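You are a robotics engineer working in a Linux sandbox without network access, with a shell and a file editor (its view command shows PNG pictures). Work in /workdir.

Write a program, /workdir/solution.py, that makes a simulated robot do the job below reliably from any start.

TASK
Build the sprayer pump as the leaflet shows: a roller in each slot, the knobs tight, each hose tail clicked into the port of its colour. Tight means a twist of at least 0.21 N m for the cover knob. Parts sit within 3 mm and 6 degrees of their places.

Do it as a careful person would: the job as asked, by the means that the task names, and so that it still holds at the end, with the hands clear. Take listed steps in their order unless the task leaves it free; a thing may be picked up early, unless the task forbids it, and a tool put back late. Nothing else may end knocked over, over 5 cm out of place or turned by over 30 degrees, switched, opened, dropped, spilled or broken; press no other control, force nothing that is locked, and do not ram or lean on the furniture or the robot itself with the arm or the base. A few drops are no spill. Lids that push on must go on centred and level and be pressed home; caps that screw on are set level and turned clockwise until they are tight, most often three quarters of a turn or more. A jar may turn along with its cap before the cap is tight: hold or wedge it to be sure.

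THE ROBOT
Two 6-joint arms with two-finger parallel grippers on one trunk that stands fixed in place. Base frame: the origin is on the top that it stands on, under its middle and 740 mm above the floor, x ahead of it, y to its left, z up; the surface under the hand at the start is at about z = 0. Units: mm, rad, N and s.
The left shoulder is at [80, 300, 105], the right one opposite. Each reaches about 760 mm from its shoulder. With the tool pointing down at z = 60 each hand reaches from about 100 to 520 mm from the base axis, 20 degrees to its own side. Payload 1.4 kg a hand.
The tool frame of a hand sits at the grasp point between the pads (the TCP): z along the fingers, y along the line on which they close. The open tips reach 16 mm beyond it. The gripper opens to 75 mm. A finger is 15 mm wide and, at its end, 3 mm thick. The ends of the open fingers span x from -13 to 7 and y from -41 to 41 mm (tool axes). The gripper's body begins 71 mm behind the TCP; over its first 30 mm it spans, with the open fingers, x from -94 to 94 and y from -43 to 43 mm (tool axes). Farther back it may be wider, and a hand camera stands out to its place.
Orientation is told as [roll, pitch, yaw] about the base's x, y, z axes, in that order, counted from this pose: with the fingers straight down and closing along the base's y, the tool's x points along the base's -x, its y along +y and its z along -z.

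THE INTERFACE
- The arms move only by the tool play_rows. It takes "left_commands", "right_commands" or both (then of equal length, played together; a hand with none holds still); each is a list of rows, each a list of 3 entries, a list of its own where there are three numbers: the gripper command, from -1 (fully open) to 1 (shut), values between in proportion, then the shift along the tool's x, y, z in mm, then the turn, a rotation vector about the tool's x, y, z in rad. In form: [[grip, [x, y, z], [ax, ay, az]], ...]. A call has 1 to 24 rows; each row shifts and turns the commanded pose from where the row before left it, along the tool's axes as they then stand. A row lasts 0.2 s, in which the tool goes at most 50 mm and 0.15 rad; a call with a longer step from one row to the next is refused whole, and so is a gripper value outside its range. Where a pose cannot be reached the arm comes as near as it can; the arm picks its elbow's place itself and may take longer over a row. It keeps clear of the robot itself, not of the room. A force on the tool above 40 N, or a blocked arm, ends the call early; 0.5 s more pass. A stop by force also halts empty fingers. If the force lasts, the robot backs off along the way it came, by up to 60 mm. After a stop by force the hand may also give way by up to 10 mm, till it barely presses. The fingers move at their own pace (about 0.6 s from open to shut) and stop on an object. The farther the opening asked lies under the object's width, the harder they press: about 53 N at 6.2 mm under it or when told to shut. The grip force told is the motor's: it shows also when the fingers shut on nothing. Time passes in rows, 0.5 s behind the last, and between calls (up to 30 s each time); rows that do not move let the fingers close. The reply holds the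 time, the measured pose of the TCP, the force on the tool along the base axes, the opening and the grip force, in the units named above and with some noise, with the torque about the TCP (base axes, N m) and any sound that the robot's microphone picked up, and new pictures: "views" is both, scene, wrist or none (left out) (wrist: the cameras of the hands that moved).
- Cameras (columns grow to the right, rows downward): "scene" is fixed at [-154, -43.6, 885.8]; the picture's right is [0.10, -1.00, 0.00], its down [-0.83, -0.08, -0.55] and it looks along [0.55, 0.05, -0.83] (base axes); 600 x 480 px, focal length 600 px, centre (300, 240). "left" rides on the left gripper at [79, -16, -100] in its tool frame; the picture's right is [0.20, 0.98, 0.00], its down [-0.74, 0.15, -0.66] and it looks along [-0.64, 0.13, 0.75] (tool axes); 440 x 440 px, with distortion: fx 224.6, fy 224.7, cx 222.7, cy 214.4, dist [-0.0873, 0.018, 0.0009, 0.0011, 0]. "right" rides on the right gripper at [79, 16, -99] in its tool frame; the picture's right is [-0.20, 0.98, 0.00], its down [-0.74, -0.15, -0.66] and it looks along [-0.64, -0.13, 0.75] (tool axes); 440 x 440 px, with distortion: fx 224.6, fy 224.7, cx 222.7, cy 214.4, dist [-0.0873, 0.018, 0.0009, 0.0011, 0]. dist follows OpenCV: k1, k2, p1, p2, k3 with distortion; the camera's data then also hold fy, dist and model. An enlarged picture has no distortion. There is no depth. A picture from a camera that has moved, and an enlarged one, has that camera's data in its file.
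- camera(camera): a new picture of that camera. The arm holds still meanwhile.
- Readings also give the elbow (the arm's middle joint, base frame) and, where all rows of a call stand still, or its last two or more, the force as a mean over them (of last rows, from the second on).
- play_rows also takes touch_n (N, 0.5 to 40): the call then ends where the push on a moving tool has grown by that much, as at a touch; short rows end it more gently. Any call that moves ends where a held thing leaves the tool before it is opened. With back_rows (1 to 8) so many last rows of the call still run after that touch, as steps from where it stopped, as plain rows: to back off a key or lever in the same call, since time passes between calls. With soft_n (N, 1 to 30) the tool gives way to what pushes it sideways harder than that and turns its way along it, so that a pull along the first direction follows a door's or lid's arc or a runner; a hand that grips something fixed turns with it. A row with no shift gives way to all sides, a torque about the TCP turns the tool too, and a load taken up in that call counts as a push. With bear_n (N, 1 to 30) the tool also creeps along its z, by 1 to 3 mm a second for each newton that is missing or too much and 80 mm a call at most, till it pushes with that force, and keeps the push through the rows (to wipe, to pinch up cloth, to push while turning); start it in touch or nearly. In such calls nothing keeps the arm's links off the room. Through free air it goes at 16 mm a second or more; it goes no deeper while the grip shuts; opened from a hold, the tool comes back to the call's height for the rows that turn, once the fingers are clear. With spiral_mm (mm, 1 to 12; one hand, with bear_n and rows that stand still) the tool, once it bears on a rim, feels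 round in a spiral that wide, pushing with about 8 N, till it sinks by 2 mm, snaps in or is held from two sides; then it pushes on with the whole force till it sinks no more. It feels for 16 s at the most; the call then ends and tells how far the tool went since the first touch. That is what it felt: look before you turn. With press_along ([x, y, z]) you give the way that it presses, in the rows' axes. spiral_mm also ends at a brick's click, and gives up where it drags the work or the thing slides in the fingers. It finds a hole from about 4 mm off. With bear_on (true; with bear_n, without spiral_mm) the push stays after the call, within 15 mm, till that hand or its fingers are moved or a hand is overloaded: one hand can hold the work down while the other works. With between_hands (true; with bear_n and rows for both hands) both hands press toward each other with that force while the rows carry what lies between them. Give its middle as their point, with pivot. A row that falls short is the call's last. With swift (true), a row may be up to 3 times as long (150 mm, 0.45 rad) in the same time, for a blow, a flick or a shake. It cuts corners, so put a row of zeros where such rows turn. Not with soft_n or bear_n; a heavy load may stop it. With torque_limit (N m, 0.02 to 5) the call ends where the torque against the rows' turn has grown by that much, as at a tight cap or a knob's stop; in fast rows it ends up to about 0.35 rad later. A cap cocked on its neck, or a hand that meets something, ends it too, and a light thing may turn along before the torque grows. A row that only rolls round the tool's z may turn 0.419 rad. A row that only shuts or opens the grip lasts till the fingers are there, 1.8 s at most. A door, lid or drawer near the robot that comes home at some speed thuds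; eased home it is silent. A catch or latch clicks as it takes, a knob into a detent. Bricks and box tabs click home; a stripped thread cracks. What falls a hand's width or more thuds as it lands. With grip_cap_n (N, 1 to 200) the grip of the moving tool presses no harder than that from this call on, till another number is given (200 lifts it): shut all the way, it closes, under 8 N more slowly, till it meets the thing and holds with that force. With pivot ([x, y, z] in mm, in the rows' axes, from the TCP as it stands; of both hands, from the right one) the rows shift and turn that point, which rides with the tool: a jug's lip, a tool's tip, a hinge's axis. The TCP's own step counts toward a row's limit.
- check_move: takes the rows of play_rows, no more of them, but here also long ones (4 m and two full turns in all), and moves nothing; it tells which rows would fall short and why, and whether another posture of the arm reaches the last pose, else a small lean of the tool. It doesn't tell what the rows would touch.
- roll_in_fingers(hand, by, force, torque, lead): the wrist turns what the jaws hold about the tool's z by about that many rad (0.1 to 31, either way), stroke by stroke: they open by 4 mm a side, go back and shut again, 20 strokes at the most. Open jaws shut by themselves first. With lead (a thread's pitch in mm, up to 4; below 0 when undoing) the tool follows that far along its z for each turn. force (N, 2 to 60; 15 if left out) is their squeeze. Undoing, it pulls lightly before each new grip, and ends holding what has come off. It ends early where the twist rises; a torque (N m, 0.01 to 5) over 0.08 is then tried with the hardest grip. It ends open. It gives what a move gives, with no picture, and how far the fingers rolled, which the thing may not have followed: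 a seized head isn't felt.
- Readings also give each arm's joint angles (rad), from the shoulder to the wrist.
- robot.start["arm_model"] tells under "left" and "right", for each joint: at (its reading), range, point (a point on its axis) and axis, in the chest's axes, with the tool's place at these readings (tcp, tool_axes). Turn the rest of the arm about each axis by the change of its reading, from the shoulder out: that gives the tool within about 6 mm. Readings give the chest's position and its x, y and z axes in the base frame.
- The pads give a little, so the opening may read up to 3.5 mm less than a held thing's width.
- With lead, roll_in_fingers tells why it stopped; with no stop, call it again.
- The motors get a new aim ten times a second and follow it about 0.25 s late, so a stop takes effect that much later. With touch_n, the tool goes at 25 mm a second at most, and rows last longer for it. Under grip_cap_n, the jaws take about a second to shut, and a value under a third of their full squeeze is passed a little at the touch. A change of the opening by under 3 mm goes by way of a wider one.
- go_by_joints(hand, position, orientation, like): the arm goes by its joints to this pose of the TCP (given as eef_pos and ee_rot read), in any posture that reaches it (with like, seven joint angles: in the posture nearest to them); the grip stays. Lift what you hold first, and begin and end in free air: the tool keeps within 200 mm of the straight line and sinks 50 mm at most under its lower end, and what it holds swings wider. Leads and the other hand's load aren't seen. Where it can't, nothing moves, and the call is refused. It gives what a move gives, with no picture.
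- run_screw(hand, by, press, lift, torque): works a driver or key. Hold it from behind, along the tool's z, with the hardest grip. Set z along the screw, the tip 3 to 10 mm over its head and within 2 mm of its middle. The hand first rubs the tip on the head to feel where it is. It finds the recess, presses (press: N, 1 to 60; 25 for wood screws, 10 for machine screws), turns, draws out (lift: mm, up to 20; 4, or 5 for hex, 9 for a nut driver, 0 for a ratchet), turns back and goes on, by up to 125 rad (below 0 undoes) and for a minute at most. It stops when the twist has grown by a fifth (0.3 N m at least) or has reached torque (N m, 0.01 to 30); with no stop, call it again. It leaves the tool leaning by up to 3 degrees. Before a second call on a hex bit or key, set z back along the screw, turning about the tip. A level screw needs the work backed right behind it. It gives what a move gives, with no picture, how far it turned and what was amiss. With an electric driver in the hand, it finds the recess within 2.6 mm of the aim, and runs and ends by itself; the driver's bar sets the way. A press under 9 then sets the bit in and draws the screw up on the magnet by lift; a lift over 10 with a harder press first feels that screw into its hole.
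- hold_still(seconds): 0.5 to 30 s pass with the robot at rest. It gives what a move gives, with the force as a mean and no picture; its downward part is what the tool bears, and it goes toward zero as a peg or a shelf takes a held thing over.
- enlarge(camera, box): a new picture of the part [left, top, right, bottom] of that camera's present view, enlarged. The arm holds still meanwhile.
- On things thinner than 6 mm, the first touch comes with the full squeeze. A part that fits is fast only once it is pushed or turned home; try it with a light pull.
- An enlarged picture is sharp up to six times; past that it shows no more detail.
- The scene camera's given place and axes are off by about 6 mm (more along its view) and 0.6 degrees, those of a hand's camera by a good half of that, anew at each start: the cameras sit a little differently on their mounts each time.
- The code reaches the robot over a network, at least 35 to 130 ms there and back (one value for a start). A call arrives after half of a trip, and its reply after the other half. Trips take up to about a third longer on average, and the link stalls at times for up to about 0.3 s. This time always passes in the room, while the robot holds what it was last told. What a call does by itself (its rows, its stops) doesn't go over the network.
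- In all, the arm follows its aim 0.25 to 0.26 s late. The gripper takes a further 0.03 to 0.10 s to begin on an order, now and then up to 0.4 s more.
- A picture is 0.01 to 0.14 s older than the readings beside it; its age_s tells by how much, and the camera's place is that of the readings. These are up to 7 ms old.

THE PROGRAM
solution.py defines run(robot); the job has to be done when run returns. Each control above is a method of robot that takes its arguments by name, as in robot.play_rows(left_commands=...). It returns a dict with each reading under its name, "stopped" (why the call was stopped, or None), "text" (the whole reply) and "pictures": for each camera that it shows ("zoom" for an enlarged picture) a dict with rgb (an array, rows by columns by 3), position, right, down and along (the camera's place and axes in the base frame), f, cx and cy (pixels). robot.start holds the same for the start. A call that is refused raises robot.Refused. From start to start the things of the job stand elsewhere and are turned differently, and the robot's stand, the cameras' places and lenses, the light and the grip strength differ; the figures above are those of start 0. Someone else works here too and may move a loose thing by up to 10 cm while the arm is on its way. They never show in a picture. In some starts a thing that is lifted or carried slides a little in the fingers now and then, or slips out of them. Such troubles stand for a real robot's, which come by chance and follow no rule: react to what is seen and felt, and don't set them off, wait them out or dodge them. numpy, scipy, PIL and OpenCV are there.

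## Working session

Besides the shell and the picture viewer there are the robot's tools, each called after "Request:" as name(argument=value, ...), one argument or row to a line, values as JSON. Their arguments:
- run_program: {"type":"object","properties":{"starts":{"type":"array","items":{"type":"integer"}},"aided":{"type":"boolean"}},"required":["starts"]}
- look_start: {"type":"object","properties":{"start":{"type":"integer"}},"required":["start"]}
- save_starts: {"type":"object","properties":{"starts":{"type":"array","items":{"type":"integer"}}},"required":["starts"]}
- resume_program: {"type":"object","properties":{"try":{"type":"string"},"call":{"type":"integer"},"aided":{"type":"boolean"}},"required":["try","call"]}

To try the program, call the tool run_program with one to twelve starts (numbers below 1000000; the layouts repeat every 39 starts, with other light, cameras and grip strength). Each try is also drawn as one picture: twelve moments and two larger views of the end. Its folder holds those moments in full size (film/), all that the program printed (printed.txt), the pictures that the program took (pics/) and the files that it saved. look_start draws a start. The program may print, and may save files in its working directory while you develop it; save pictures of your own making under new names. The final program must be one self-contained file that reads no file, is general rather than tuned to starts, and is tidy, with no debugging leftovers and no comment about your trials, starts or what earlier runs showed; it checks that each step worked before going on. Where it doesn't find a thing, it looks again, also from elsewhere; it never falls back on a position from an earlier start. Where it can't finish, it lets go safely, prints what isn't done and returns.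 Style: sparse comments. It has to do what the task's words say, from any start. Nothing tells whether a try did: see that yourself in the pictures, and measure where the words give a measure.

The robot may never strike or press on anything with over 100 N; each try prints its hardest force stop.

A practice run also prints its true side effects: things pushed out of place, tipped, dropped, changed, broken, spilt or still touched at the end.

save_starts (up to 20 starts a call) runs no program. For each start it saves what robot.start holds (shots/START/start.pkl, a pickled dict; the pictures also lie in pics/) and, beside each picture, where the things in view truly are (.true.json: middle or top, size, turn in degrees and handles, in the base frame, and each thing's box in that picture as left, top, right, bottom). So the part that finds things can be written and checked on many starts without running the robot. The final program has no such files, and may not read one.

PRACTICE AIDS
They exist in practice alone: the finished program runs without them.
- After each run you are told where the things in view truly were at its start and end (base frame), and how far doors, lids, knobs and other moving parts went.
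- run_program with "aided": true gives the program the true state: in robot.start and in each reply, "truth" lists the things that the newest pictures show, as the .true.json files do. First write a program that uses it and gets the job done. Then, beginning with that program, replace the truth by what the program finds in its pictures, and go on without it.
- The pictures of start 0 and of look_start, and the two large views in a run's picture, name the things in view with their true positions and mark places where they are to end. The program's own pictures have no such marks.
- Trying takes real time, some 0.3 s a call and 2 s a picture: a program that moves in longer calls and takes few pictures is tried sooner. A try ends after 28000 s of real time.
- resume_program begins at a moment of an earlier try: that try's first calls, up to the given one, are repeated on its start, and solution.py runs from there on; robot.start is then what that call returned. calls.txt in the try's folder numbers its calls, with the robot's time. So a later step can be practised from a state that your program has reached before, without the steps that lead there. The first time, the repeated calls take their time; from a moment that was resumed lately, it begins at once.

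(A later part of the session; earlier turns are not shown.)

View /workdir/tmp/m.png

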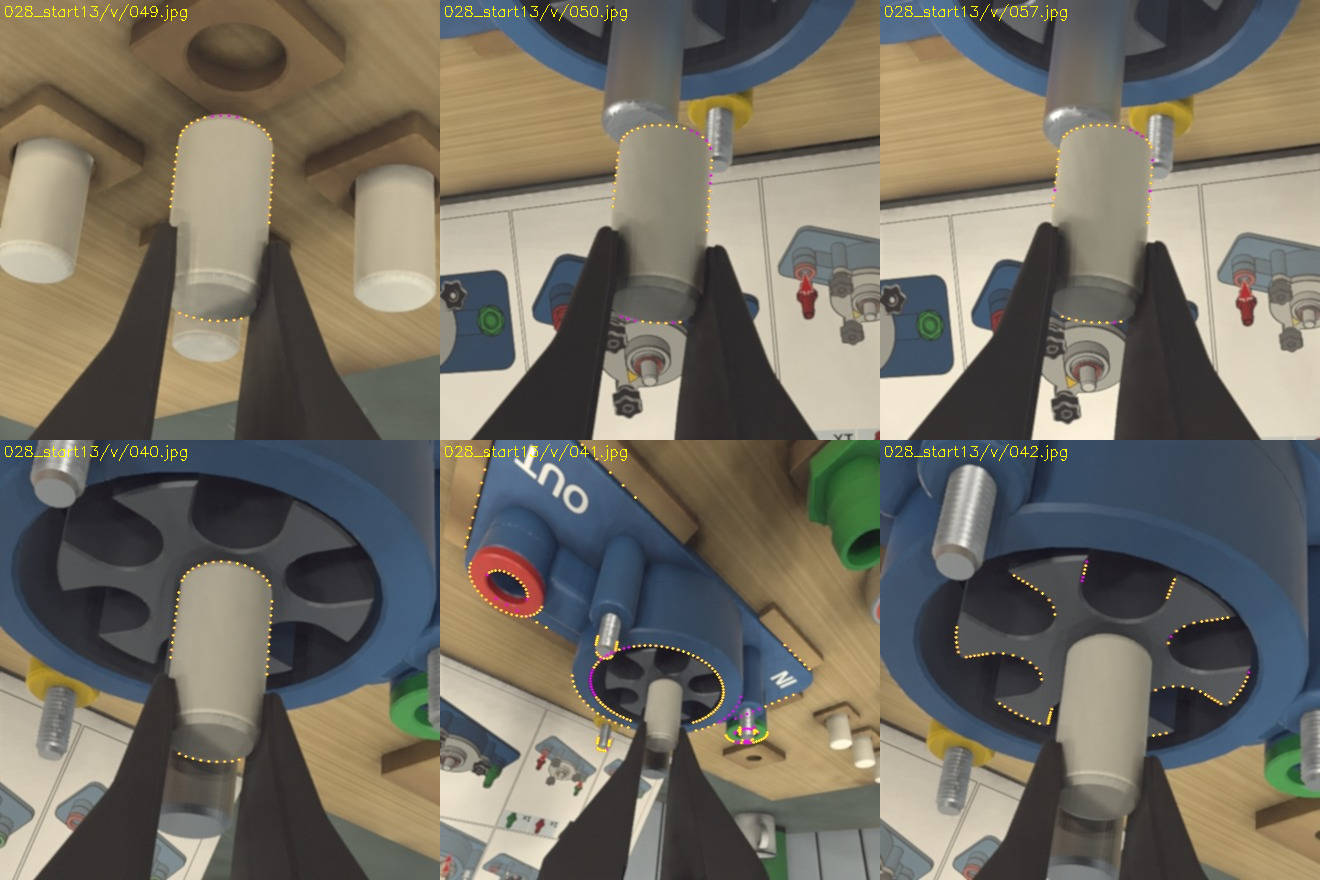

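```bash
cd /workdir; ls; wc -l src/*.py; cat src/e_job.py
```

```text
build.sh
dev
mont.py
pics
runs
shots
solution.py
src
src_025
src_026
start0
tmp
   89 src/a_geom.py
  244 src/b_shapes.py
  125 src/c_vision.py
  258 src/d_arm.py
  626 src/e_job.py
 1342 total
# ---------------------------------------------------------------- parts

# Each part's frame sits in the middle of its top. shapes: its outline standing, held and fitted;
# top: its height on the board; seated: in the pump; depth: how far down the fingertips reach;
# period: its symmetry; bulk: enclosing cylinders (radius, low, high); patch: its (hue, size, z)
# from afar; edges: how many outline points prove it.
Part = namedtuple('Part', 'name count shapes top seated width depth period bulk patch edges')
Shapes = namedtuple('Shapes', 'standing held fitted')
ROTOR = Part('rotor', 1, Shapes(rotor_shape, rotor_shape, seated_rotor_shape), 106, 116.5, 16, 30, PI / 3,
             ((33, -82, -51), (8.5, -92, 0)), ('dark', 18, -66), 70)
ROLLER = Part('roller', 6, Shapes(roller_shape, whole_roller_shape, seated_roller_shape), 45, 65.6, 16, 9, 0,
              ((8.5, -31, 0),), ('pale', 6, -9), 25)
COVER = Part('cover', 1, Shapes(cover_shape, cover_shape, seated_cover_shape), 51, 91.2, 46, 11, 2 * PI,
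             ((53, -25, -15), (23.5, -15, 0)), ('blue', 15, -13), 110)
BEARING = Part('bearing', 1, Shapes(bearing_shape, bearing_shape, seated_bearing_shape), 34, 96.2, 32, 9, 0,
               ((16.5, -20, 0),), ('ungreen', 9, -2), 65)
KNOB = Part('knob', 3, Shapes(knob_shape, knob_shape, knob_shape), 38, 100.3, 31, 9, PI / 3,
            ((16.5, -24, 0),), ('dark', 9, -6), 50)
TAILS = {hue: Part(f'{hue} hose tail', 1,
                   Shapes(*(partial(shape, hue=hue) for shape in (tail_shape, whole_tail_shape, seated_tail_shape))),
                   72, 98.2, 16.5, 27, PI / 3, ((14.5, -42, -32), (9, -58, 0)), (hue, 9, -27), 45) for hue in PORTS}
PARTS = (ROTOR, ROLLER, COVER, BEARING, KNOB, *TAILS.values())
HOUSING = [(0, 0, 48, 0, RIM), *((x, y, 4.5, 0, STUD) for x, y, _ in STUDS),
           *((x, y, 10, 0, RIM) for x, y, _ in STUDS), *((x, y, 15.5, 0, PORT) for x, y, _ in PORTS.values())]
Way = namedtuple('Way', 'cost yaw swing leeway')
TIP, DIP = 16.0, 5.0  # the fingertips beyond the TCP; how much lower their corner is for each rad of tilt
PROBES = ((0, 0), (0, 0), (-1.6, 0), (1.6, 0), (0, 1.6), (0, -1.6), (-2.8, 1), (-2.8, -1), (2.8, 1), (2.8, -1))


class Thing:
    """One part: where it is, where it can be put back, where it would land if let go, how far off it sits."""

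    def __init__(self, part, pose):
        self.part, self.pose, self.home, self.landing, self.offset = part, pose, pose, None, 0

    @property
    def place(self):
        return self.pose[:3, 3]

    @property
    def length(self):
        return -min(low for _, low, _ in self.part.bulk)

    @property
    def posts(self):
        centres = [moved(self.pose, UP * (low + high) / 2) for _, low, high in self.part.bulk]
        return [(x, y, radius, z - (high - low) / 2, z + (high - low) / 2)
                for (x, y, z), (radius, low, high) in zip(centres, self.part.bulk)]


def grasp_of(part, yaw, tilt):
    """The tool's pose in the part's frame."""
    return hand_pose(-part.depth * UP, yaw, tilt) @ frame(-TIP * UP)


def clearance(tool, width, posts):
    corners = np.array(hand_hulls(width)[:4])
    shares = np.linspace(0, 1, 8)[:, None, None, None]
    rims = np.concatenate([corners, (corners + corners[:, [2, 3, 0, 1, 6, 7, 4, 5]]) / 2], 1)
    fingers = shares * rims[:, [0, 1, 2, 3, 8, 9]] + (1 - shares) * rims[:, [4, 5, 6, 7, 12, 13]]
    body = np.stack(np.meshgrid(np.linspace(-94, 94, 15), np.linspace(-43, 43, 7), -68), -1)
    points, posts = moved(tool, np.r_[fingers.reshape(-1, 1, 3), body.reshape(-1, 1, 3)]), np.array(posts)
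    return np.maximum(norm(points[..., :2] - posts[:, :2], axis=2) - posts[:, 2], points[..., 2] - posts[:, 4]).min()


def seek(view, part, place, radius, yaws=None):
    """The best fit of an upright part near a place."""
    yaws = np.arange(0, part.period + 1e-6, .2) if yaws is None else yaws
    finds = [find for find in view.search(part.shapes.standing, upright(place), radius, yaws)[:2] if find[0] > .22]
    fits = [fit([(view, part.shapes.standing)], pose, (5, 3, .02, .15), reach=3) for _, pose in finds]
    return max(fits, key=lambda found: found.count, default=Fit(upright(place), 0, 0))


def proven(found, part):
    return found.share > .62 and found.count >= part.edges


# ---------------------------------------------------------------- the job

def park(arm):
    """Lifts the idle hand and swings it to its own side."""
    arm.sweep(*(arm.eased(hand_pose(arm.shoulder + 200 * heading(yaw) + 260 * UP, yaw, 0))
                for yaw in (arm.bearing(arm.tool[:3, 3]), .35 * np.sign(arm.shoulder[1]))))


class Job:
    def __init__(self, robot):
        self.robot, self.arm = robot, Arm(robot, 'left')
        self.loose, self.fitted = [], []
        self.held, self.hold, self.grasp, self.pump = None, np.eye(4), np.eye(4), np.eye(4)

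    def lookout(self, bearing, radius=290, height=200):
        return self.arm.eased(hand_pose(self.arm.shoulder + radius * heading(bearing) + height * UP, bearing, 0))

    def sighting(self, view, finds):
        fits = [fit([(view, empty_pump_shape)], pose, (10, 10, .06, .1), reach=7)
                for _, pose in sorted(finds, key=lambda find: -find[0])[:2]]
        best = max(fits, key=lambda found: found.count, default=None)
        if best and best.share > .62 and best.count > 130:
            pump = fit([(view, empty_pump_shape)], best.pose, (10, 10, .1, .1), reach=1.5).pose
            return [(self.arm.motors, self.arm.side, inv(pump) @ view.camera)]
        return []

    def find_pump(self):
        arm = self.arm
        for radius in (290, 220):
            for bearing in np.array([-.6, -.2, -1., .2, -1.4]):
                arm.sweep(self.lookout(bearing, radius))
                view = arm.look()
                for place in view.blobs('blue', 35, 40)[:3]:
                    finds = view.search(empty_pump_shape, upright(place * (1, 1, 0)), 60, np.arange(48) * PI / 24)
                    sightings = self.sighting(view, finds)
                    if sightings:
                        return arm.calibrate(sightings)
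        raise Failure('the pump housing was not found')

    def calibrate(self):
        """Looks at the pump from all round, and at the fingertips, to learn the arm's errors."""
        arm, sightings, fingers = self.arm, [], []
        bearing = arm.bearing(MID)
        for turn, tilt, back, side, height in (
                (0, .2, 20, 0, 185), (0, .3, 0, -20, 150), (-.6, .15, 10, 50, 150), (-1.3, .1, 0, 0, 160),
                (-.7, .3, -30, -50, 170), (0, 0, 90, -70, 150), (0, .1, 70, 70, 135), (0, .4, -30, 90, 190),
                (.6, .3, -20, 50, 165), (1.3, .1, 0, 0, 150), (.6, .1, 20, -50, 140), (0, 0, 40, 0, 125)):
            place = -back * heading(bearing + turn) + side * heading(bearing + PI / 2) + height * UP
            arm.sweep(arm.eased(hand_pose(place, bearing + turn, tilt)))
            view = arm.look(45 * UP, 125)
            sightings += self.sighting(view, view.search(empty_pump_shape, np.eye(4), 24, (-.1, 0, .1)))
            if sightings:
                arm.calibrate(sightings)
            if abs(turn) > .5 and side <= 0:
                fingers += [self.finger_sight(width) for width in (20, 75)]
        if len(sightings) < 6:
            raise Failure('the pump housing was not seen well enough')
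        self.find_fingers(fingers)
        arm.calibrate(sightings)

    def finger_sight(self, width):
        arm = self.arm
        arm.open_to(width)
        view = arm.look(arm.tool[:3, 3], 52)
        view.camera, view.free[5:-5, 5:-5] = arm.mount, 1
        return view, partial(finger_shape, width=arm.width)

    def find_fingers(self, sights):
        starts = [view.search(shape, np.eye(4), 9)[0][1] for view, shape in sights]
        best = max((fit(sights, np.eye(4), (4, 4, .005, .005), start, 2) for start in starts), key=lambda found: found.count)
        if best.share > .4:
            self.arm.mount = inv(best.pose) @ self.arm.mount

    def missing(self, part):
        return part.count - sum(thing.part is part for thing in self.loose + self.fitted)

    def spot(self, view):
        """Takes note of the parts in a view that are not yet known."""
        def free(place, room):
            on_pump = abs(place[0]) < 110 and abs(place[1]) < 50
            return not on_pump and norm(place) < 450 and all(norm((place - thing.place)[:2]) > room for thing in self.loose)

        for part in PARTS:
            hue, size, z = part.patch
            for place in [place for place in view.blobs(hue, size, part.top + z) if free(place, 15)][:part.count + 5]:
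                if self.missing(part):
                    found = seek(view, part, place - z * UP, 1.4 * size + 4)
                    if proven(found, part) and free(found.pose[:3, 3], 15):
                        self.loose.append(Thing(part, upright((*found.pose[:2, 3], part.top), yaw_of(found.pose))))

    def survey(self):
        arm = self.arm
        for radius, turns in ((290, (.45, 0, -.4, -.75, .8)), (350, (.65, .25, -.2, -.6)), (220, (-.7, -.2, .3, .8))):
            for turn in turns:
                if any(map(self.missing, PARTS)):
                    self.travel(self.lookout(arm.bearing(MID) + turn, radius))
                    self.spot(arm.look(moved(arm.tool @ arm.mount, (0, -42, 100)), 54))

    def posts(self, but=None):
        return HOUSING + [post for thing in self.loose + self.fitted if thing is not but for post in thing.posts]

    def screens(self, but=None):
        return [post for thing in self.loose + self.fitted if thing is not but for post in thing.posts]

    def overhead(self, pose):
        """The pose, raised if need be so that hand and load pass over everything on the board."""
        low = moved(self.hold, -self.held.length * UP) if self.held else TIP * UP
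        rise = max(post[4] for post in self.posts(self.held)) + 22 - moved(pose, low)[2]
        return self.arm.eased(raised(pose, max(rise, 0)))

    def travel(self, target):
        arm = self.arm
        tops = [(self.overhead(pose), pose) for pose in (arm.tool, target)]
        if not arm.sweep(*(top for top, pose in tops if top[2, 3] > pose[2, 3] + 3), target):
            raise Failure('the arm was stopped on its way')

    def ways(self, thing, pose, rise, tilt, gap, budget=np.inf):
        """Each way for the hand to stand at a part's pose and above it."""
        arm, posts, ways = self.arm, self.posts(thing), []
        for yaw in np.arange(48) * PI / 24:
            swing = wrap(yaw_of(pose) + yaw - arm.bearing(pose[:3, 3]))
            if abs(swing) > min(2.1, budget):
                continue
            tool = pose @ grasp_of(thing.part, yaw, tilt)
            room = min(clearance(tool, thing.part.width + more, posts) for more in (0, gap))
            cost = abs(swing) + max(0, 6 - room)
            leeway = arm.leeway(raised(tool, rise)) if room > 1 and cost < budget else 0
            leeway = min(leeway, arm.leeway(tool)) if leeway > .025 else 0
            if leeway > .025:
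                ways.append(Way(cost + 40 * max(0, .1 - leeway), yaw, swing, leeway))
        return ways

    def plan(self, thing, seat, drop, high):
        """Chooses a grasp, and the seat turned to suit it, that the arm reaches at both ends."""
        period, plans = thing.part.period, [(np.inf, 0, 0, 0)]
        for tilt in sorted(np.arange(-5, 14) * .06, key=abs):
            low, budget = drop and drop + DIP * abs(tilt), min(plans)[0] - 6 * abs(tilt)
            ends = self.ways(thing, raised(seat, low), high - low, tilt, 8, budget)
            starts = self.ways(thing, thing.pose, 22, tilt, 22, budget - min(ends).cost) if ends else []
            plans += [(6 * abs(tilt) + start.cost + end.cost, tilt, start.yaw, end.yaw) for start in starts for end in ends
                      if not period or abs(wrap(end.yaw - start.yaw, period)) < .01]
        if len(plans) == 1:
            raise Failure('there is no way to hold it')
        _, tilt, start, end = min(plans)
        return grasp_of(thing.part, start, tilt), seat @ upright(MID, end - start)

    def plan_strokes(self, thing, seat):
        """Chooses a grasp, the seat turned to where a stroke begins, and the stroke's angle."""
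        plans = []
        for tilt in np.arange(1, 12) * .06:
            if plans and min(plans)[0] < 4 * tilt - PI:
                break
            starts = self.ways(thing, thing.pose, 22, tilt, 22)
            swings = np.sort([way.swing for way in self.ways(thing, seat, 14, tilt, 16) if way.leeway > LEEWAY])
            run = max(np.split(swings, np.flatnonzero(np.diff(swings) > .2) + 1), key=len)
            if starts and len(run) > 4:
                angle = min(np.ptp(run), PI)
                plans.append((4 * tilt - angle, tilt, min(starts).yaw, run.mean() + angle / 2, angle))
        if not plans:
            raise Failure('there is no way to turn it')
        _, tilt, yaw, first, angle = min(plans)
        return grasp_of(thing.part, yaw, tilt), upright(seat[:3, 3], self.arm.bearing(seat[:3, 3]) + first - yaw), angle

    def gaze(self, thing, margin=8):
        radius = max(radius for radius, _, _ in thing.part.bulk)
        return self.arm.look(moved(thing.pose, -.5 * thing.length * UP), .5 * thing.length + radius + margin, self.screens(thing))

    def locate(self, thing, radius):
        turns = np.array([0, -.1, .1] if thing.part.period else [0])
        found = seek(self.gaze(thing), thing.part, thing.place, radius, yaw_of(thing.pose) + turns)
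        if not proven(found, thing.part):
            self.loose.remove(thing)
            raise Failure('it is no longer where it was')
        thing.pose = thing.home = upright(found.pose[:3, 3], yaw_of(found.pose))

    def pick(self, thing, grasp):
        arm, part = self.arm, thing.part
        arm.aim_grip(part.width + 22)
        self.travel(arm.eased(raised(thing.pose @ grasp, part.depth + 40)))
        self.locate(thing, 14)
        arm.slide(arm.eased(raised(thing.pose @ grasp, part.depth + 8)))
        arm.settle(TIP * UP, 1.2)
        self.locate(thing, 4)
        for _ in range(2):
            arm.slide(thing.pose @ grasp)
            arm.settle(TIP * UP, 1.2)
            self.locate(thing, 4)
            if norm((inv(grasp) @ inv(thing.pose) @ arm.tool)[:3, 3]) < 2:
                break
        self.loose.remove(thing)
        arm.clasp(part.width)
        self.held, self.hold, self.grasp = thing, inv(arm.tool) @ thing.pose, grasp
        arm.slide(raised(arm.tool, 22), pace=8)
        self.check_hold(strictly=True)

    def straddle(self, pose, part):
        """Brings the open fingers down round a part on the pump."""
        arm = self.arm
        arm.aim_grip(part.width + 16)
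        self.travel(arm.eased(raised(pose, part.depth + 15)))
< truncated lines 297-319 >
...not seen in the fingers')
        depth = -moved(inv(self.hold), TIP * UP)[2]
        if depth < max(4.5, self.held.part.depth - 10) or lean_of(self.grasp @ self.hold) > .1:
            raise Failure('it has slid in the fingers')

    def check_pump(self):
        if self.held:
            self.held.pose = self.arm.tool @ self.hold
        cover = next((thing for thing in self.fitted if thing.part is COVER), None)
        view = self.arm.look(50 * UP, 120, self.screens(cover) + (self.held.posts if self.held else []))
        found = fit([(view, closed_pump_shape if cover else pump_shape)], self.pump, (3, 2, .01, .02), reach=4)
        if found.share > .55 and found.count > 50:
            self.pump = found.pose
        elif found.share < .3:
            raise Failure('the pump is not seen where it was')

    def check_rotor(self):
        rotor = self.fitted[0]
        screens = [post for thing in self.loose + [self.held] if thing for post in thing.posts]
        view = self.arm.look(moved(self.pump, AXLE + RIM * UP), 48, screens)
        seat = self.pump @ upright(AXLE + ROTOR.seated * UP, yaw_of(rotor.pose))
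        found = fit([(view, seated_rotor_shape)], seat, (.7, .4, .003, .06), reach=3)
        if found.share > .5 and found.count > 30:
            pose = inv(self.pump) @ found.pose
            rotor.pose = upright((*pose[:2, 3], ROTOR.seated), yaw_of(pose))

    def inspect(self, thing):
        """How far off its seat a part is seen, from other sides too if need be; infinite if it is not there."""
        arm, part, seat = self.arm, thing.part, self.pump @ thing.pose
        shaft = [(*moved(self.pump, AXLE)[:2], 9, RIM, ROTOR.seated)] if part in (ROLLER, BEARING) else []
        play, yaws = 11 if part is ROLLER else 4, np.arange(-3, 4) * .15 if part.period else (0,)
        for swing in (None, 1, -1, 0):
            if swing is not None:
                yaw = arm.bearing(seat[:3, 3]) + swing
                self.travel(self.overhead(hand_pose(seat[:3, 3] + 30 * heading(yaw), yaw, 0)))
            view = arm.look(moved(seat, min(0, part.patch[2] + 9) * UP), 2 * part.patch[1] + 24, shaft)
            if len(view.outline(part.shapes.fitted, seat)) > 24:
                merit, pose = view.search(part.shapes.fitted, seat, play + 2, yaws)[0]
                if merit > (.65 if part is ROLLER else .35) and norm((pose - seat)[:3, 3]) < play:
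                    return norm((pose - seat)[:3, 3])
        return np.inf

    def sits(self, thing, seat):
        """Counts a part as fitted if it is seen in that seat."""
        self.fitted.append(thing)
        thing.pose = seat
        thing.offset = self.inspect(thing)
        if np.isinf(thing.offset):
            self.fitted.pop()
        return thing in self.fitted

    def bring(self, thing, grasp, seat, high):
        """Picks a part up and holds it `high` over its seat."""
        arm = self.arm
        self.pick(thing, grasp)
        self.travel(self.overhead(raised(self.pump @ seat, high + 10) @ inv(self.hold)))
        thing.landing = raised(seat, 8.7 * (thing.part is KNOB))
        self.check_hold()
        arm.slide(arm.eased(raised(self.pump @ seat, high + 10) @ inv(self.hold)))
        arm.settle(self.foot, 2.5)
        arm.slide(raised(self.pump @ seat, high) @ inv(self.hold), pace=5)
        self.check_hold()
        self.check_pump()

    def fetch(self, part, seat, drop, high):
        """Brings the nearest such part over its seat, which comes back turned to suit the grasp."""
        thing = self.nearest(part, self.arm.shoulder)
        grasp, seat = self.plan(thing, seat, drop, high)
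        self.bring(thing, grasp, seat, high)
        return seat

    @property
    def foot(self):
        return moved(self.hold, -self.held.length * UP)

    def lower(self, seat, until, gate=-9, force=8):
        """Brings the held part down the seat's axis till it is `until` above it, or lands. Gives its height."""
        arm, foot = self.arm, self.foot
        home = self.pump @ seat @ inv(self.hold)
        end = moved(home, foot)
        aimed = moved(arm.true_chain(arm.goal)[0], foot)[2] - end[2]
        frictions, last, stalls, waits = [2.5, 2.5], np.inf, 0, 0
        while True:
            off, push = moved(arm.tool, foot) - end, arm.force[2] - np.clip(np.median(frictions), 0, 7)
            if gate + 1 < off[2] < gate + 5 and norm(off[:2]) > .7 and waits < 5:
                waits += 1
            else:
                if off[2] > last - .7:
                    stalls += 1
                else:
                    stalls, last = 0, off[2]
                    frictions.append(arm.force[2])
                if off[2] < until or stalls > (2 if off[2] < 1.5 else 3) + 4 * (push < force / 2):
                    return off[2]
                aimed -= min(np.clip((force - push) / 3.5, -1, 2.5), off[2] - until + 1)
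            arm.correct(.6 * arm.miss(foot) * (1, 1, 0), foot)
            arm.play([arm.solve(raised(home, aimed))])

    def insert(self, seat, until, gate, enough, force=8):
        """Lowers the held part through a gate. Where it lands higher than `enough`, looks again and tries close by."""
        arm = self.arm
        for ahead, aside in PROBES:
            sight = moved(arm.tool, self.foot) - moved(arm.tool, arm.mount[:3, 3])
            bearing = np.arctan2(sight[1], sight[0])
            aim = frame(ahead * heading(bearing) + aside * heading(bearing + PI / 2)) @ seat
            height = self.lower(aim, until, gate, force)
            if height < enough:
                return aim
            arm.slide(raised(self.pump @ seat, max(height, gate) + 12) @ inv(self.hold), pace=5)
            arm.slide(raised(self.pump @ seat, max(height, gate) + 9) @ inv(self.hold))
            self.check_hold()
            self.check_pump()
        raise Failure('it would not go in')

    def let_go(self):
        arm, part = self.arm, self.held.part
        arm.open_to(part.width + 8)
        self.held = None
        arm.slide(arm.eased(raised(arm.tool, part.depth + 10)), pace=6)

    def release(self, seat):
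        thing = self.held
        self.let_go()
        if not self.sits(thing, seat):
            raise Failure('it is not in its place')

    def nearest(self, part, place):
        things = [thing for thing in self.loose if thing.part is part]
        if not things:
            raise Failure('it was not found')
        return min(things, key=lambda thing: norm((thing.place - place)[:2]))

    def fit_rotor(self):
        seat = self.fetch(ROTOR, upright(AXLE + ROTOR.seated * UP), 0, 44)
        self.insert(frame(-.4 * AXLE) @ seat, 22, 31.6, 25)
        self.check_hold()
        self.check_pump()
        self.insert(seat, -2, 10, 2.5)
        self.release(seat)

    def slot(self, index):
        return upright(moved(self.fitted[0].pose, 23.7 * heading(index * PI / 3)) * (1, 1, 0) + ROLLER.seated * UP)

    def fit_roller(self):
        empty = [index for index in range(6)
                 if all(norm(thing.place - self.slot(index)[:3, 3]) > 10 for thing in self.fitted)]
        index = min(empty, key=lambda index: norm(self.slot(index)[:3, 3] - self.arm.shoulder))
        seat = self.fetch(ROLLER, self.slot(index), 11.5, 44)
        self.check_rotor()
        seat[:3, 3] = self.slot(index)[:3, 3]
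        self.insert(seat, 12.5 + DIP * (PI - lean_of(self.grasp)), 30.5, 20)
        self.release(seat)

    def turn_rotor(self, turn):
        """Turns the rotor clockwise by its shaft, by about that much, and leaves it square."""
        arm, rotor = self.arm, self.fitted[0]
        grasp, seat, stroke = self.plan_strokes(rotor, upright(rotor.place))
        self.straddle(self.pump @ seat @ upright(MID, -stroke / 2) @ grasp, ROTOR)
        for _ in range(int(turn / stroke) + 4):
            self.check_rotor()
            turn += wrap(yaw_of(rotor.pose) - turn, PI / 3)
            if abs(turn) < .04:
                break
            step = min(turn, stroke)
            arm.twist(TIP * UP, step / 2)
            arm.settle(TIP * UP, 1)
            arm.clasp(ROTOR.width)
            arm.twist(TIP * UP, -step)
            arm.open_to(ROTOR.width + 16)
            turn, rotor.pose = turn - step, rotor.pose @ upright(MID, -step)
            arm.twist(TIP * UP, step / 2)
        arm.slide(arm.eased(raised(arm.tool, ROTOR.depth + 10)), pace=8)

    def settle_rollers(self):
        """A roller that stands out of its slot is pushed in by the bore's narrow side as the rotor turns once round."""
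        strays = [thing for thing in self.fitted if thing.part is ROLLER and thing.offset > 2.2]
        self.check_rotor()
        if strays or abs(wrap(yaw_of(self.fitted[0].pose), PI / 3)) > .06:
            self.turn_rotor(2 * PI if strays else 0)
        for thing in strays:
            thing.pose = min(map(self.slot, range(6)), key=lambda slot: norm(slot[:3, 3] - thing.place))
            thing.offset = self.inspect(thing)
        if any(thing.offset > 3 for thing in strays):
            raise Failure('one is not home in its slot')

    def fit_cover(self):
        seat = self.fetch(COVER, upright(AXLE + COVER.seated * UP), 0, 62)
        self.insert(seat, 31, 50, 34)
        self.check_hold()
        self.check_pump()
        self.insert(seat, -2, 18.7, 2)
        self.release(seat)

    def fit_bearing(self):
        seat = self.fetch(BEARING, upright(AXLE + BEARING.seated * UP), 4.6, 54)
        self.insert(seat, 27, 42, 30)
        self.check_hold()
        self.check_pump()
        self.insert(seat, 6, 15, 9)
        self.release(seat)

    def regrip(self, seat, grasp):
        """Lets go of the knob, turns the hand back and takes it again. Gives its height over the seat."""
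        arm, knob = self.arm, self.held
        knob.pose = arm.tool @ self.hold
        arm.open_to(KNOB.width + 16)
        if arm.adrift:
            arm.anchor()
        arm.twist(self.foot, wrap(yaw_of(seat @ grasp @ inv(arm.true_chain(arm.goal)[0])) - PI / 2) + PI / 2)
        stud = moved(self.pump, seat[:3, 3])
        found = seek(self.gaze(knob), KNOB, np.r_[stud[:2], knob.place[2]], 4)
        if found.share < .5 or norm(found.pose[:2, 3] - stud[:2]) > 5:
            raise Failure('it is not seen on its stud')
        place = np.r_[(found.pose[:2, 3] + stud[:2]) / 2, found.pose[2, 3]]
        self.hold, knob.landing = inv(grasp), raised(seat, place[2] - stud[2])
        arm.slide(upright(place, yaw_of(seat)) @ grasp)
        arm.settle(self.foot, 1.8, 3)
        arm.clasp(KNOB.width)
        return place[2] - stud[2]

    def tighten(self, idle, steps):
        """Turns on by small steps. True once the twist is about twice what is asked."""
        for _ in range(steps):
            self.arm.twist(self.foot, -.06)
            if self.arm.read('torque')[2] > idle + .45:
                return True
        return False

    def fit_knob(self, stud):
        arm, knob = self.arm, self.nearest(KNOB, stud)
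        grasp, seat, angle = self.plan_strokes(knob, upright(stud + KNOB.seated * UP))
        if norm((knob.place - stud)[:2]) < 10:
            self.straddle(self.pump @ upright(knob.place, yaw_of(seat)) @ grasp, KNOB)
            self.loose.remove(knob)
            self.held, self.hold, knob.home = knob, inv(grasp), None
            self.regrip(seat, grasp)
        else:
            self.bring(knob, grasp, seat, 22)
            self.insert(seat, -2, 8.7, 10)
            knob.home = None
        idles = [.1]
        for _ in range(int(9 * 2 * PI / angle)):
            free = arm.twist(self.foot, -angle, torque_limit=.25)
            if free:
                idles.append(arm.read('torque')[2])
            height = self.regrip(seat, grasp)
            if not free and self.tighten(np.median(idles), min(14, int(angle / .06))):
                if height > 4:
                    raise Failure('it is tight before it is down')
                return self.release(seat)
            if not free:
                self.regrip(seat, grasp)
        raise Failure('it would not come tight')

    def fit_tail(self, hue):
        arm = self.arm
        seat = self.fetch(TAILS[hue], upright(PORTS[hue] + TAILS[hue].seated * UP), 0, 34)
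        arm.sound = ''
        aim = self.insert(seat, -1.5, 16.5, 6)
        for force in (15, 22):
            if 'snap' not in arm.sound:
                self.lower(aim, -5, force=force)
        if 'snap' not in arm.sound:
            raise Failure('it did not click in')
        self.release(seat)

    def put_back(self):
        arm, home = self.arm, self.held.home
        if norm((moved(arm.tool, self.foot) - home[:3, 3])[:2]) > 20:
            arm.slide(raised(arm.tool, 25), pace=5)
            self.travel(arm.eased(raised(home, 30) @ inv(self.hold)))
            self.find_hold()
        arm.slide(raised(home, max(0, (arm.tool @ self.hold - home)[2, 3])) @ inv(self.hold), pace=5)
        self.lower(inv(self.pump) @ home, 0, 10)
        self.let_go()

    def free_hand(self):
        """Puts back what the hand carries. Where that can't be, opens, lifts and looks if the part is on the pump."""
        arm, thing = self.arm, self.held
        arm.adrift = True
        if thing and thing.home is not None and arm.least > 0:
            with suppress(Failure):
                return self.put_back()
        self.held = None
        arm.open_to(arm.width + 12)
        arm.slide(arm.eased(raised(arm.tool, 40)), pace=8)
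        if thing and thing.landing is not None and self.sits(thing, thing.landing):
            if thing.part in (KNOB, *TAILS.values()):
                self.loose.append(self.fitted.pop())

    def attempt(self, name, step):
        count = len(self.fitted)
        for _ in range(6):
            try:
                return step()
            except Failure as trouble:
                print(f'{name}: {trouble}')
            self.free_hand()
            self.survey()
            if len(self.fitted) > count:
                return
        raise Failure(f'gave up on the {name}')

    def steps(self):
        return [('rotor', self.fit_rotor),
                *((f'roller {n + 1}', self.fit_roller) for n in range(6)),
                ('seating of the rollers', self.settle_rollers), ('cover', self.fit_cover), ('bearing', self.fit_bearing),
                *((f'knob {n + 1}', partial(self.fit_knob, stud)) for n, stud in enumerate(STUDS)),
                *((f'{hue} hose tail', partial(self.fit_tail, hue)) for hue in PORTS)]


def run(robot):
    job = Job(robot)
    steps = job.steps()
    try:
        park(Arm(robot, 'right'))
        job.find_pump()
        job.calibrate()
        job.survey()
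        while steps:
            job.attempt(*steps[0])
            steps.pop(0)
    except Failure as trouble:
        print(f'Stopped: {trouble}')
    with suppress(Failure):
        job.travel(job.lookout(job.arm.bearing(MID) + .5))
    print('Not done: ' + ', '.join(name for name, _ in steps) if steps else 'The pump is built.')
```

```bash
cd /workdir; sed -n 290,325p src/e_job.py; cat src/d_arm.py
```

```text
                     for find in view.search(shape, raised(pose, -drop), 7)]
            fits = [fit([(view, shape)], pose, (4, 4, .08, .1)) for _, pose in sorted(finds, key=lambda find: -find[0])[:4]]
            found = max([found] + [other for other in fits if other.share > max(.65, found.share + .1)],
                        key=lambda other: other.count)
        if found.share > .5:
            thing.pose, self.hold = found.pose, inv(self.arm.tool) @ found.pose
        return found.share > .5

    def check_hold(self, strictly=False):
        if not self.find_hold() and strictly:
            raise Failure('it is not seen in the fingers')
        depth = -moved(inv(self.hold), TIP * UP)[2]
        if depth < max(4.5, self.held.part.depth - 10) or lean_of(self.grasp @ self.hold) > .1:
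            raise Failure('it has slid in the fingers')

    def check_pump(self):
        if self.held:
            self.held.pose = self.arm.tool @ self.hold
        cover = next((thing for thing in self.fitted if thing.part is COVER), None)
        view = self.arm.look(50 * UP, 120, self.screens(cover) + (self.held.posts if self.held else []))
        found = fit([(view, closed_pump_shape if cover else pump_shape)], self.pump, (3, 2, .01, .02), reach=4)
        if found.share > .55 and found.count > 50:
            self.pump = found.pose
        elif found.share < .3:
            raise Failure('the pump is not seen where it was')

    def check_rotor(self):
        rotor = self.fitted[0]
        screens = [post for thing in self.loose + [self.held] if thing for post in thing.posts]
        view = self.arm.look(moved(self.pump, AXLE + RIM * UP), 48, screens)
        seat = self.pump @ upright(AXLE + ROTOR.seated * UP, yaw_of(rotor.pose))
        found = fit([(view, seated_rotor_shape)], seat, (.7, .4, .003, .06), reach=3)
        if found.share > .5 and found.count > 30:
            pose = inv(self.pump) @ found.pose
            rotor.pose = upright((*pose[:2, 3], ROTOR.seated), yaw_of(pose))

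# ---------------------------------------------------------------- arm

BACKLASH = np.array([.0024, .0003, .0003, .001, .0015, .0012])
LEEWAY = .08


def camera_pose(picture):
    axes = np.stack([picture['right'], picture['down'], picture['along']], 1)
    return frame(picture['position'], Rotation.from_matrix(axes).as_matrix())


class Arm:
    """One arm, with a model of where its tool truly is for given joint readings."""

    def __init__(self, robot, hand):
        self.robot, self.hand, self.reply = robot, hand, robot.start
        model, chest = robot.start['arm_model'][hand], np.array(robot.start['chest position'])
        self.used = norm(model['axis'], axis=1) > .5
        self.home, self.limits, self.axes, self.points = (
            np.array(model[key], float)[self.used] for key in ('at', 'range', 'axis', 'point'))
        self.axes /= norm(self.axes, axis=1)[:, None]
        self.points += chest
        self.rest = frame(model['tcp'] + chest, Rotation.from_matrix(np.transpose(model['tool_axes'])).as_matrix())
        self.lens = {key: robot.start['pictures'][hand][key] for key in ('f', 'cx', 'cy', 'dist')}
        self.size = robot.start['pictures'][hand]['rgb'].shape[0]
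        self.told_mount = self.mount = inv(self.told()) @ camera_pose(robot.start['pictures'][hand])
        self.shots = 1
        self.base, self.flange = np.eye(4), np.eye(4)
        self.offsets, self.backlash, self.side = np.zeros(6), np.zeros(6), np.zeros(6)
        self.angles, self.grip = self.home, -1.0
        self.least, self.sound = -np.inf, ''
        self.take_stock(True)

    def read(self, name):
        return self.reply[f'{self.hand}_{name}']

    def told(self):
        return frame(self.read('eef_pos'), Rotation.from_euler('xyz', self.read('ee_rot')).as_matrix() @ DOWNWARD)

    def take_stock(self, stopped):
        """Tracks the motors, and the side of its backlash on which each one lies."""
        angles = np.array(self.read('joint angles'))[self.used]
        self.side, self.angles = np.clip(self.side + (angles - self.angles) / .0025, -1, 1), angles
        self.motors = self.solve(self.told(), angles, self.chain)
        if stopped:
            self.aim, self.goal, self.trim = self.told(), self.joints, self.motors - self.joints
            self.adrift = True

    def anchor(self):
        """Rows are relative to an aim that a stop leaves unknown; an absolute move on the spot sets it anew."""
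        self.take_stock(True)
        with suppress(self.robot.Refused):
            self.reply = self.robot.go_by_joints(hand=self.hand, position=list(self.read('eef_pos')),
                                                 orientation=list(self.read('ee_rot')), like=list(self.read('joint angles')))
            self.take_stock(False)
            self.adrift = False

    def chain(self, joints):
        pose, axes, points = np.eye(4), np.zeros((6, 3)), np.zeros((6, 3))
        for i, angle in enumerate(joints - self.home):
            axes[i], points[i] = pose[:3, :3] @ self.axes[i], moved(pose, self.points[i])
            turn = rot(self.axes[i] * angle)
            pose = pose @ frame(self.points[i] - turn @ self.points[i], turn)
        return pose @ self.rest, axes, points

    def true_chain(self, joints):
        pose, axes, points = self.chain(joints + self.offsets)
        return self.base @ pose @ self.flange, axes @ self.base[:3, :3].T, moved(self.base, points)

    def solve(self, target, joints=None, chain=None):
        joints = self.goal if joints is None else joints
        for _ in range(30):
            pose, axes, points = (chain or self.true_chain)(joints)
            miss = np.r_[target[:3, 3] - pose[:3, 3], 200 * turn_of(target @ inv(pose))]
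            if np.abs(miss).max() < .005:
                return joints
            slopes = np.c_[np.cross(axes, pose[:3, 3] - points), 200 * axes]
            step = np.linalg.solve(slopes @ slopes.T + 4 * np.eye(6), slopes @ miss)
            joints = joints + step * min(1, .4 / np.abs(step).max())
        return np.full(6, np.nan)

    def reach(self, target):
        """The joints for a pose, found from a posture that faces it."""
        joints = self.home.copy()
        pose, axes, _ = self.true_chain(joints)
        joints[0] += axes[0, 2] * wrap(self.bearing(target[:3, 3]) - self.bearing(pose[:3, 3]))
        return self.solve(target, joints)

    def leeway(self, target):
        """How far the pose keeps the joints off their limits, and the elbow off being too straight for fine work."""
        joints = self.reach(target)
        return np.nan_to_num(np.r_[joints - self.limits[:, 0], self.limits[:, 1] - joints, (joints[2] - .4) / 5].min())

    @property
    def shoulder(self):
        return moved(self.base, self.points[0]) * (1, 1, 0)

    def bearing(self, place):
        away = place - self.shoulder
        return np.arctan2(away[1], away[0])

    def eased(self, target):
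        """The pose, leaning outward just as much as the wrist needs."""
        axis = heading(self.bearing(target[:3, 3]) - PI / 2)
        for lean in np.arange(0, 1, .03):
            pose = frame(target[:3, 3], rot(axis * lean) @ target[:3, :3])
            if self.leeway(pose) > LEEWAY:
                return pose
        raise Failure('a place is out of reach')

    @property
    def joints(self):
        return self.motors - self.backlash * self.side

    @property
    def tool(self):
        return self.true_chain(self.joints)[0]

    @property
    def width(self):
        return self.read('grip_width')

    @property
    def force(self):
        return self.base[:3, :3] @ self.read('force')

    def play(self, path, **options):
        """Runs through joint goals, one a row. False if the robot stopped short."""
        if not np.isfinite(path).all():
            raise Failure('a move is out of reach')
        for first in range(0, len(path), 24):
            rows, aim = [], self.aim
            for joints in path[first:first + 24]:
                pose = self.chain(joints + self.trim)[0]
                step, aim = twist_of(inv(aim) @ pose), pose
                rows.append([self.grip, step[:3].tolist(), step[3:].tolist()])
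            try:
                self.reply = self.robot.play_rows(**{f'{self.hand}_commands': rows}, **options)
            except self.robot.Refused as refusal:
                raise Failure(f'a move was refused: {refusal}')
            self.aim, self.goal = aim, joints
            stopped = bool(self.reply['stopped']) or 'approached as far as' in self.reply['text']
            self.take_stock(stopped)
            self.sound = self.reply['text'].partition('heard:')[2].partition('\n')[0] or self.sound
            if self.width < self.least:
                self.least = -np.inf
                raise Failure('it slipped out of the fingers')
            if stopped:
                return False
        return True

    def sweep(self, *targets):
        """Goes through poses by the joints, starting and ending gently."""
        if self.adrift:
            self.anchor()
        path = [self.goal]
        for target in targets:
            start, end = path[-1], self.reach(target)
            if not np.isfinite(end).all():
                raise Failure('a place is out of reach')
            poses = [self.chain(joints)[0] for joints in np.linspace(start, end, 7)]
            steps = np.array([twist_of(inv(a) @ b) for a, b in zip(poses, poses[1:])])
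            rows = 6 * 1.57 * max(norm(steps[:, :3], axis=1).max() / 40, norm(steps[:, 3:], axis=1).max() / .11)
            path += [start + (end - start) * (1 - np.cos(s)) / 2 for s in np.linspace(0, PI, int(rows) + 2)[1:]]
        self.trim = np.zeros(6)
        return self.play(path + path[-1:])

    def slide(self, target, pace=12.0, **options):
        """Goes straight to a pose, by `pace` mm a row at most."""
        start = self.true_chain(self.goal)[0]
        shift, turn = target[:3, 3] - start[:3, 3], turn_of(inv(start) @ target)
        path = [self.goal]
        for s in np.linspace(0, 1, int(max(norm(shift) / pace, norm(turn) / .08)) + 2)[1:]:
            path.append(self.solve(frame(start[:3, 3] + s * shift, start[:3, :3] @ rot(s * turn)), path[-1]))
        return self.play(path[1:], **options)

    def twist(self, point, angle, **options):
        """Turns the hand about the vertical through a point of the tool."""
        start = self.true_chain(self.goal)[0]
        axis, path = frame(moved(start, point)), [self.goal]
        for turn in np.linspace(0, angle, int(abs(angle) / .135) + 2)[1:]:
            path.append(self.solve(axis @ upright(MID, turn) @ inv(axis) @ start, path[-1]))
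        return self.play(path[1:], **options)

    def miss(self, point):
        """How far a point of the tool lags behind its goal."""
        return moved(self.true_chain(self.goal)[0], point) - moved(self.tool, point)

    def correct(self, shift, point):
        """Shifts the next moves by the three big joints, whose friction matters least."""
        pose, axes, points = self.true_chain(self.joints)
        slopes = np.cross(axes, moved(pose, point) - points)[:3]
        self.trim = np.clip(self.trim + np.r_[np.linalg.solve(slopes.T, shift), 0, 0, 0], -.06, .06)

    def settle(self, point, within, tries=8):
        """Trims the joints till a point of the tool is near its goal."""
        if norm(turn_of(inv(self.tool) @ self.true_chain(self.goal)[0])) > .015:
            self.trim = np.clip(self.trim + .7 * (self.goal - self.joints), -.06, .06)
            self.play([self.goal])
        for _ in range(tries):
            miss = self.miss(point)
            if norm(miss * (1, 1, .6)) < within:
                return
            self.correct(.8 * miss, point)
            self.play([self.goal])
        if norm(self.miss(point)[:2]) > 5:
            raise Failure('the hand does not get to its place')

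    def aim_grip(self, width):
        self.grip, self.least = float(np.clip(1 - width / 37.5, -1, 1)), -np.inf

    def open_to(self, width):
        self.aim_grip(width)
        self.play([self.goal] * 3)

    def clasp(self, width):
        """Shuts the fingers on something that wide, and from then on watches that it stays."""
        self.open_to(0)
        if not width - 4.5 < self.width < width + 2.5:
            raise Failure('the fingers missed it')
        self.least = width - 7

    def look(self, place=None, radius=0, posts=()):
        """An enlarged picture round a place, or the whole view."""
        half, middle = self.size / 2, np.full(2, self.size / 2)
        if place is not None:
            local = moved(inv(self.tool @ self.mount), place)
            ray, lens = local[:2] / max(local[2], 1), self.lens
            bend = 1 + lens['dist'][0] * min(ray @ ray, 2) + lens['dist'][1] * min(ray @ ray, 2) ** 2
            half = int(np.clip(lens['f'] * radius / max(local[2], 1), 37, half))
            middle = np.clip(lens['f'] * bend * ray + (lens['cx'], lens['cy']), half, self.size - half).round()
        box = [int(edge) for edge in (*(middle - half), *(middle + half))]
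        picture = self.robot.enlarge(camera=self.hand, box=box)['pictures']['zoom']
        self.shots += 1
        drift = twist_of(inv(self.told() @ self.told_mount) @ camera_pose(picture)) / self.shots
        self.told_mount = self.told_mount @ frame(drift[:3], drift[3:])
        self.motors = self.solve(camera_pose(picture) @ inv(self.told_mount), self.motors, self.chain)
        tool = self.tool
        return View(picture, tool @ self.mount, [moved(tool, hull) for hull in hand_hulls(self.width)], posts)

    def calibrate(self, sightings):
        """Fits the arm's errors to (motors, backlash sides, true camera pose) sightings."""
        motors, _, camera = sightings[0]
        told = self.chain(motors)[0] @ self.mount @ inv(camera)
        base, rim = inv(upright(told[:3, 3], yaw_of(told))), frame(RIM * UP)
        spread = np.r_[[30] * 3, .01, .01, .2, [.06] * 6, BACKLASH * .5 + .0004, [1] * 3, [.006] * 3]

        def misses(scaled):
            x = scaled * spread
            self.base, self.flange = base @ frame(x[:3], x[3:6]), frame(x[18:21], x[21:])
            self.offsets, self.backlash = x[6:12], BACKLASH + x[12:18]
            errors = [twist_of(inv(rim) @ self.true_chain(motors - self.backlash * side)[0] @ self.mount @ inv(camera) @ rim)
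                      for motors, side, camera in sightings]
            errors = np.array(errors) / np.repeat([.4, .002], 3)
            return np.r_[(errors / (1 + (errors / 4) ** 2) ** .25).ravel(), scaled]

        return misses(least_squares(misses, np.zeros(24), max_nfev=20).x)[:-24].reshape(-1, 6)
```

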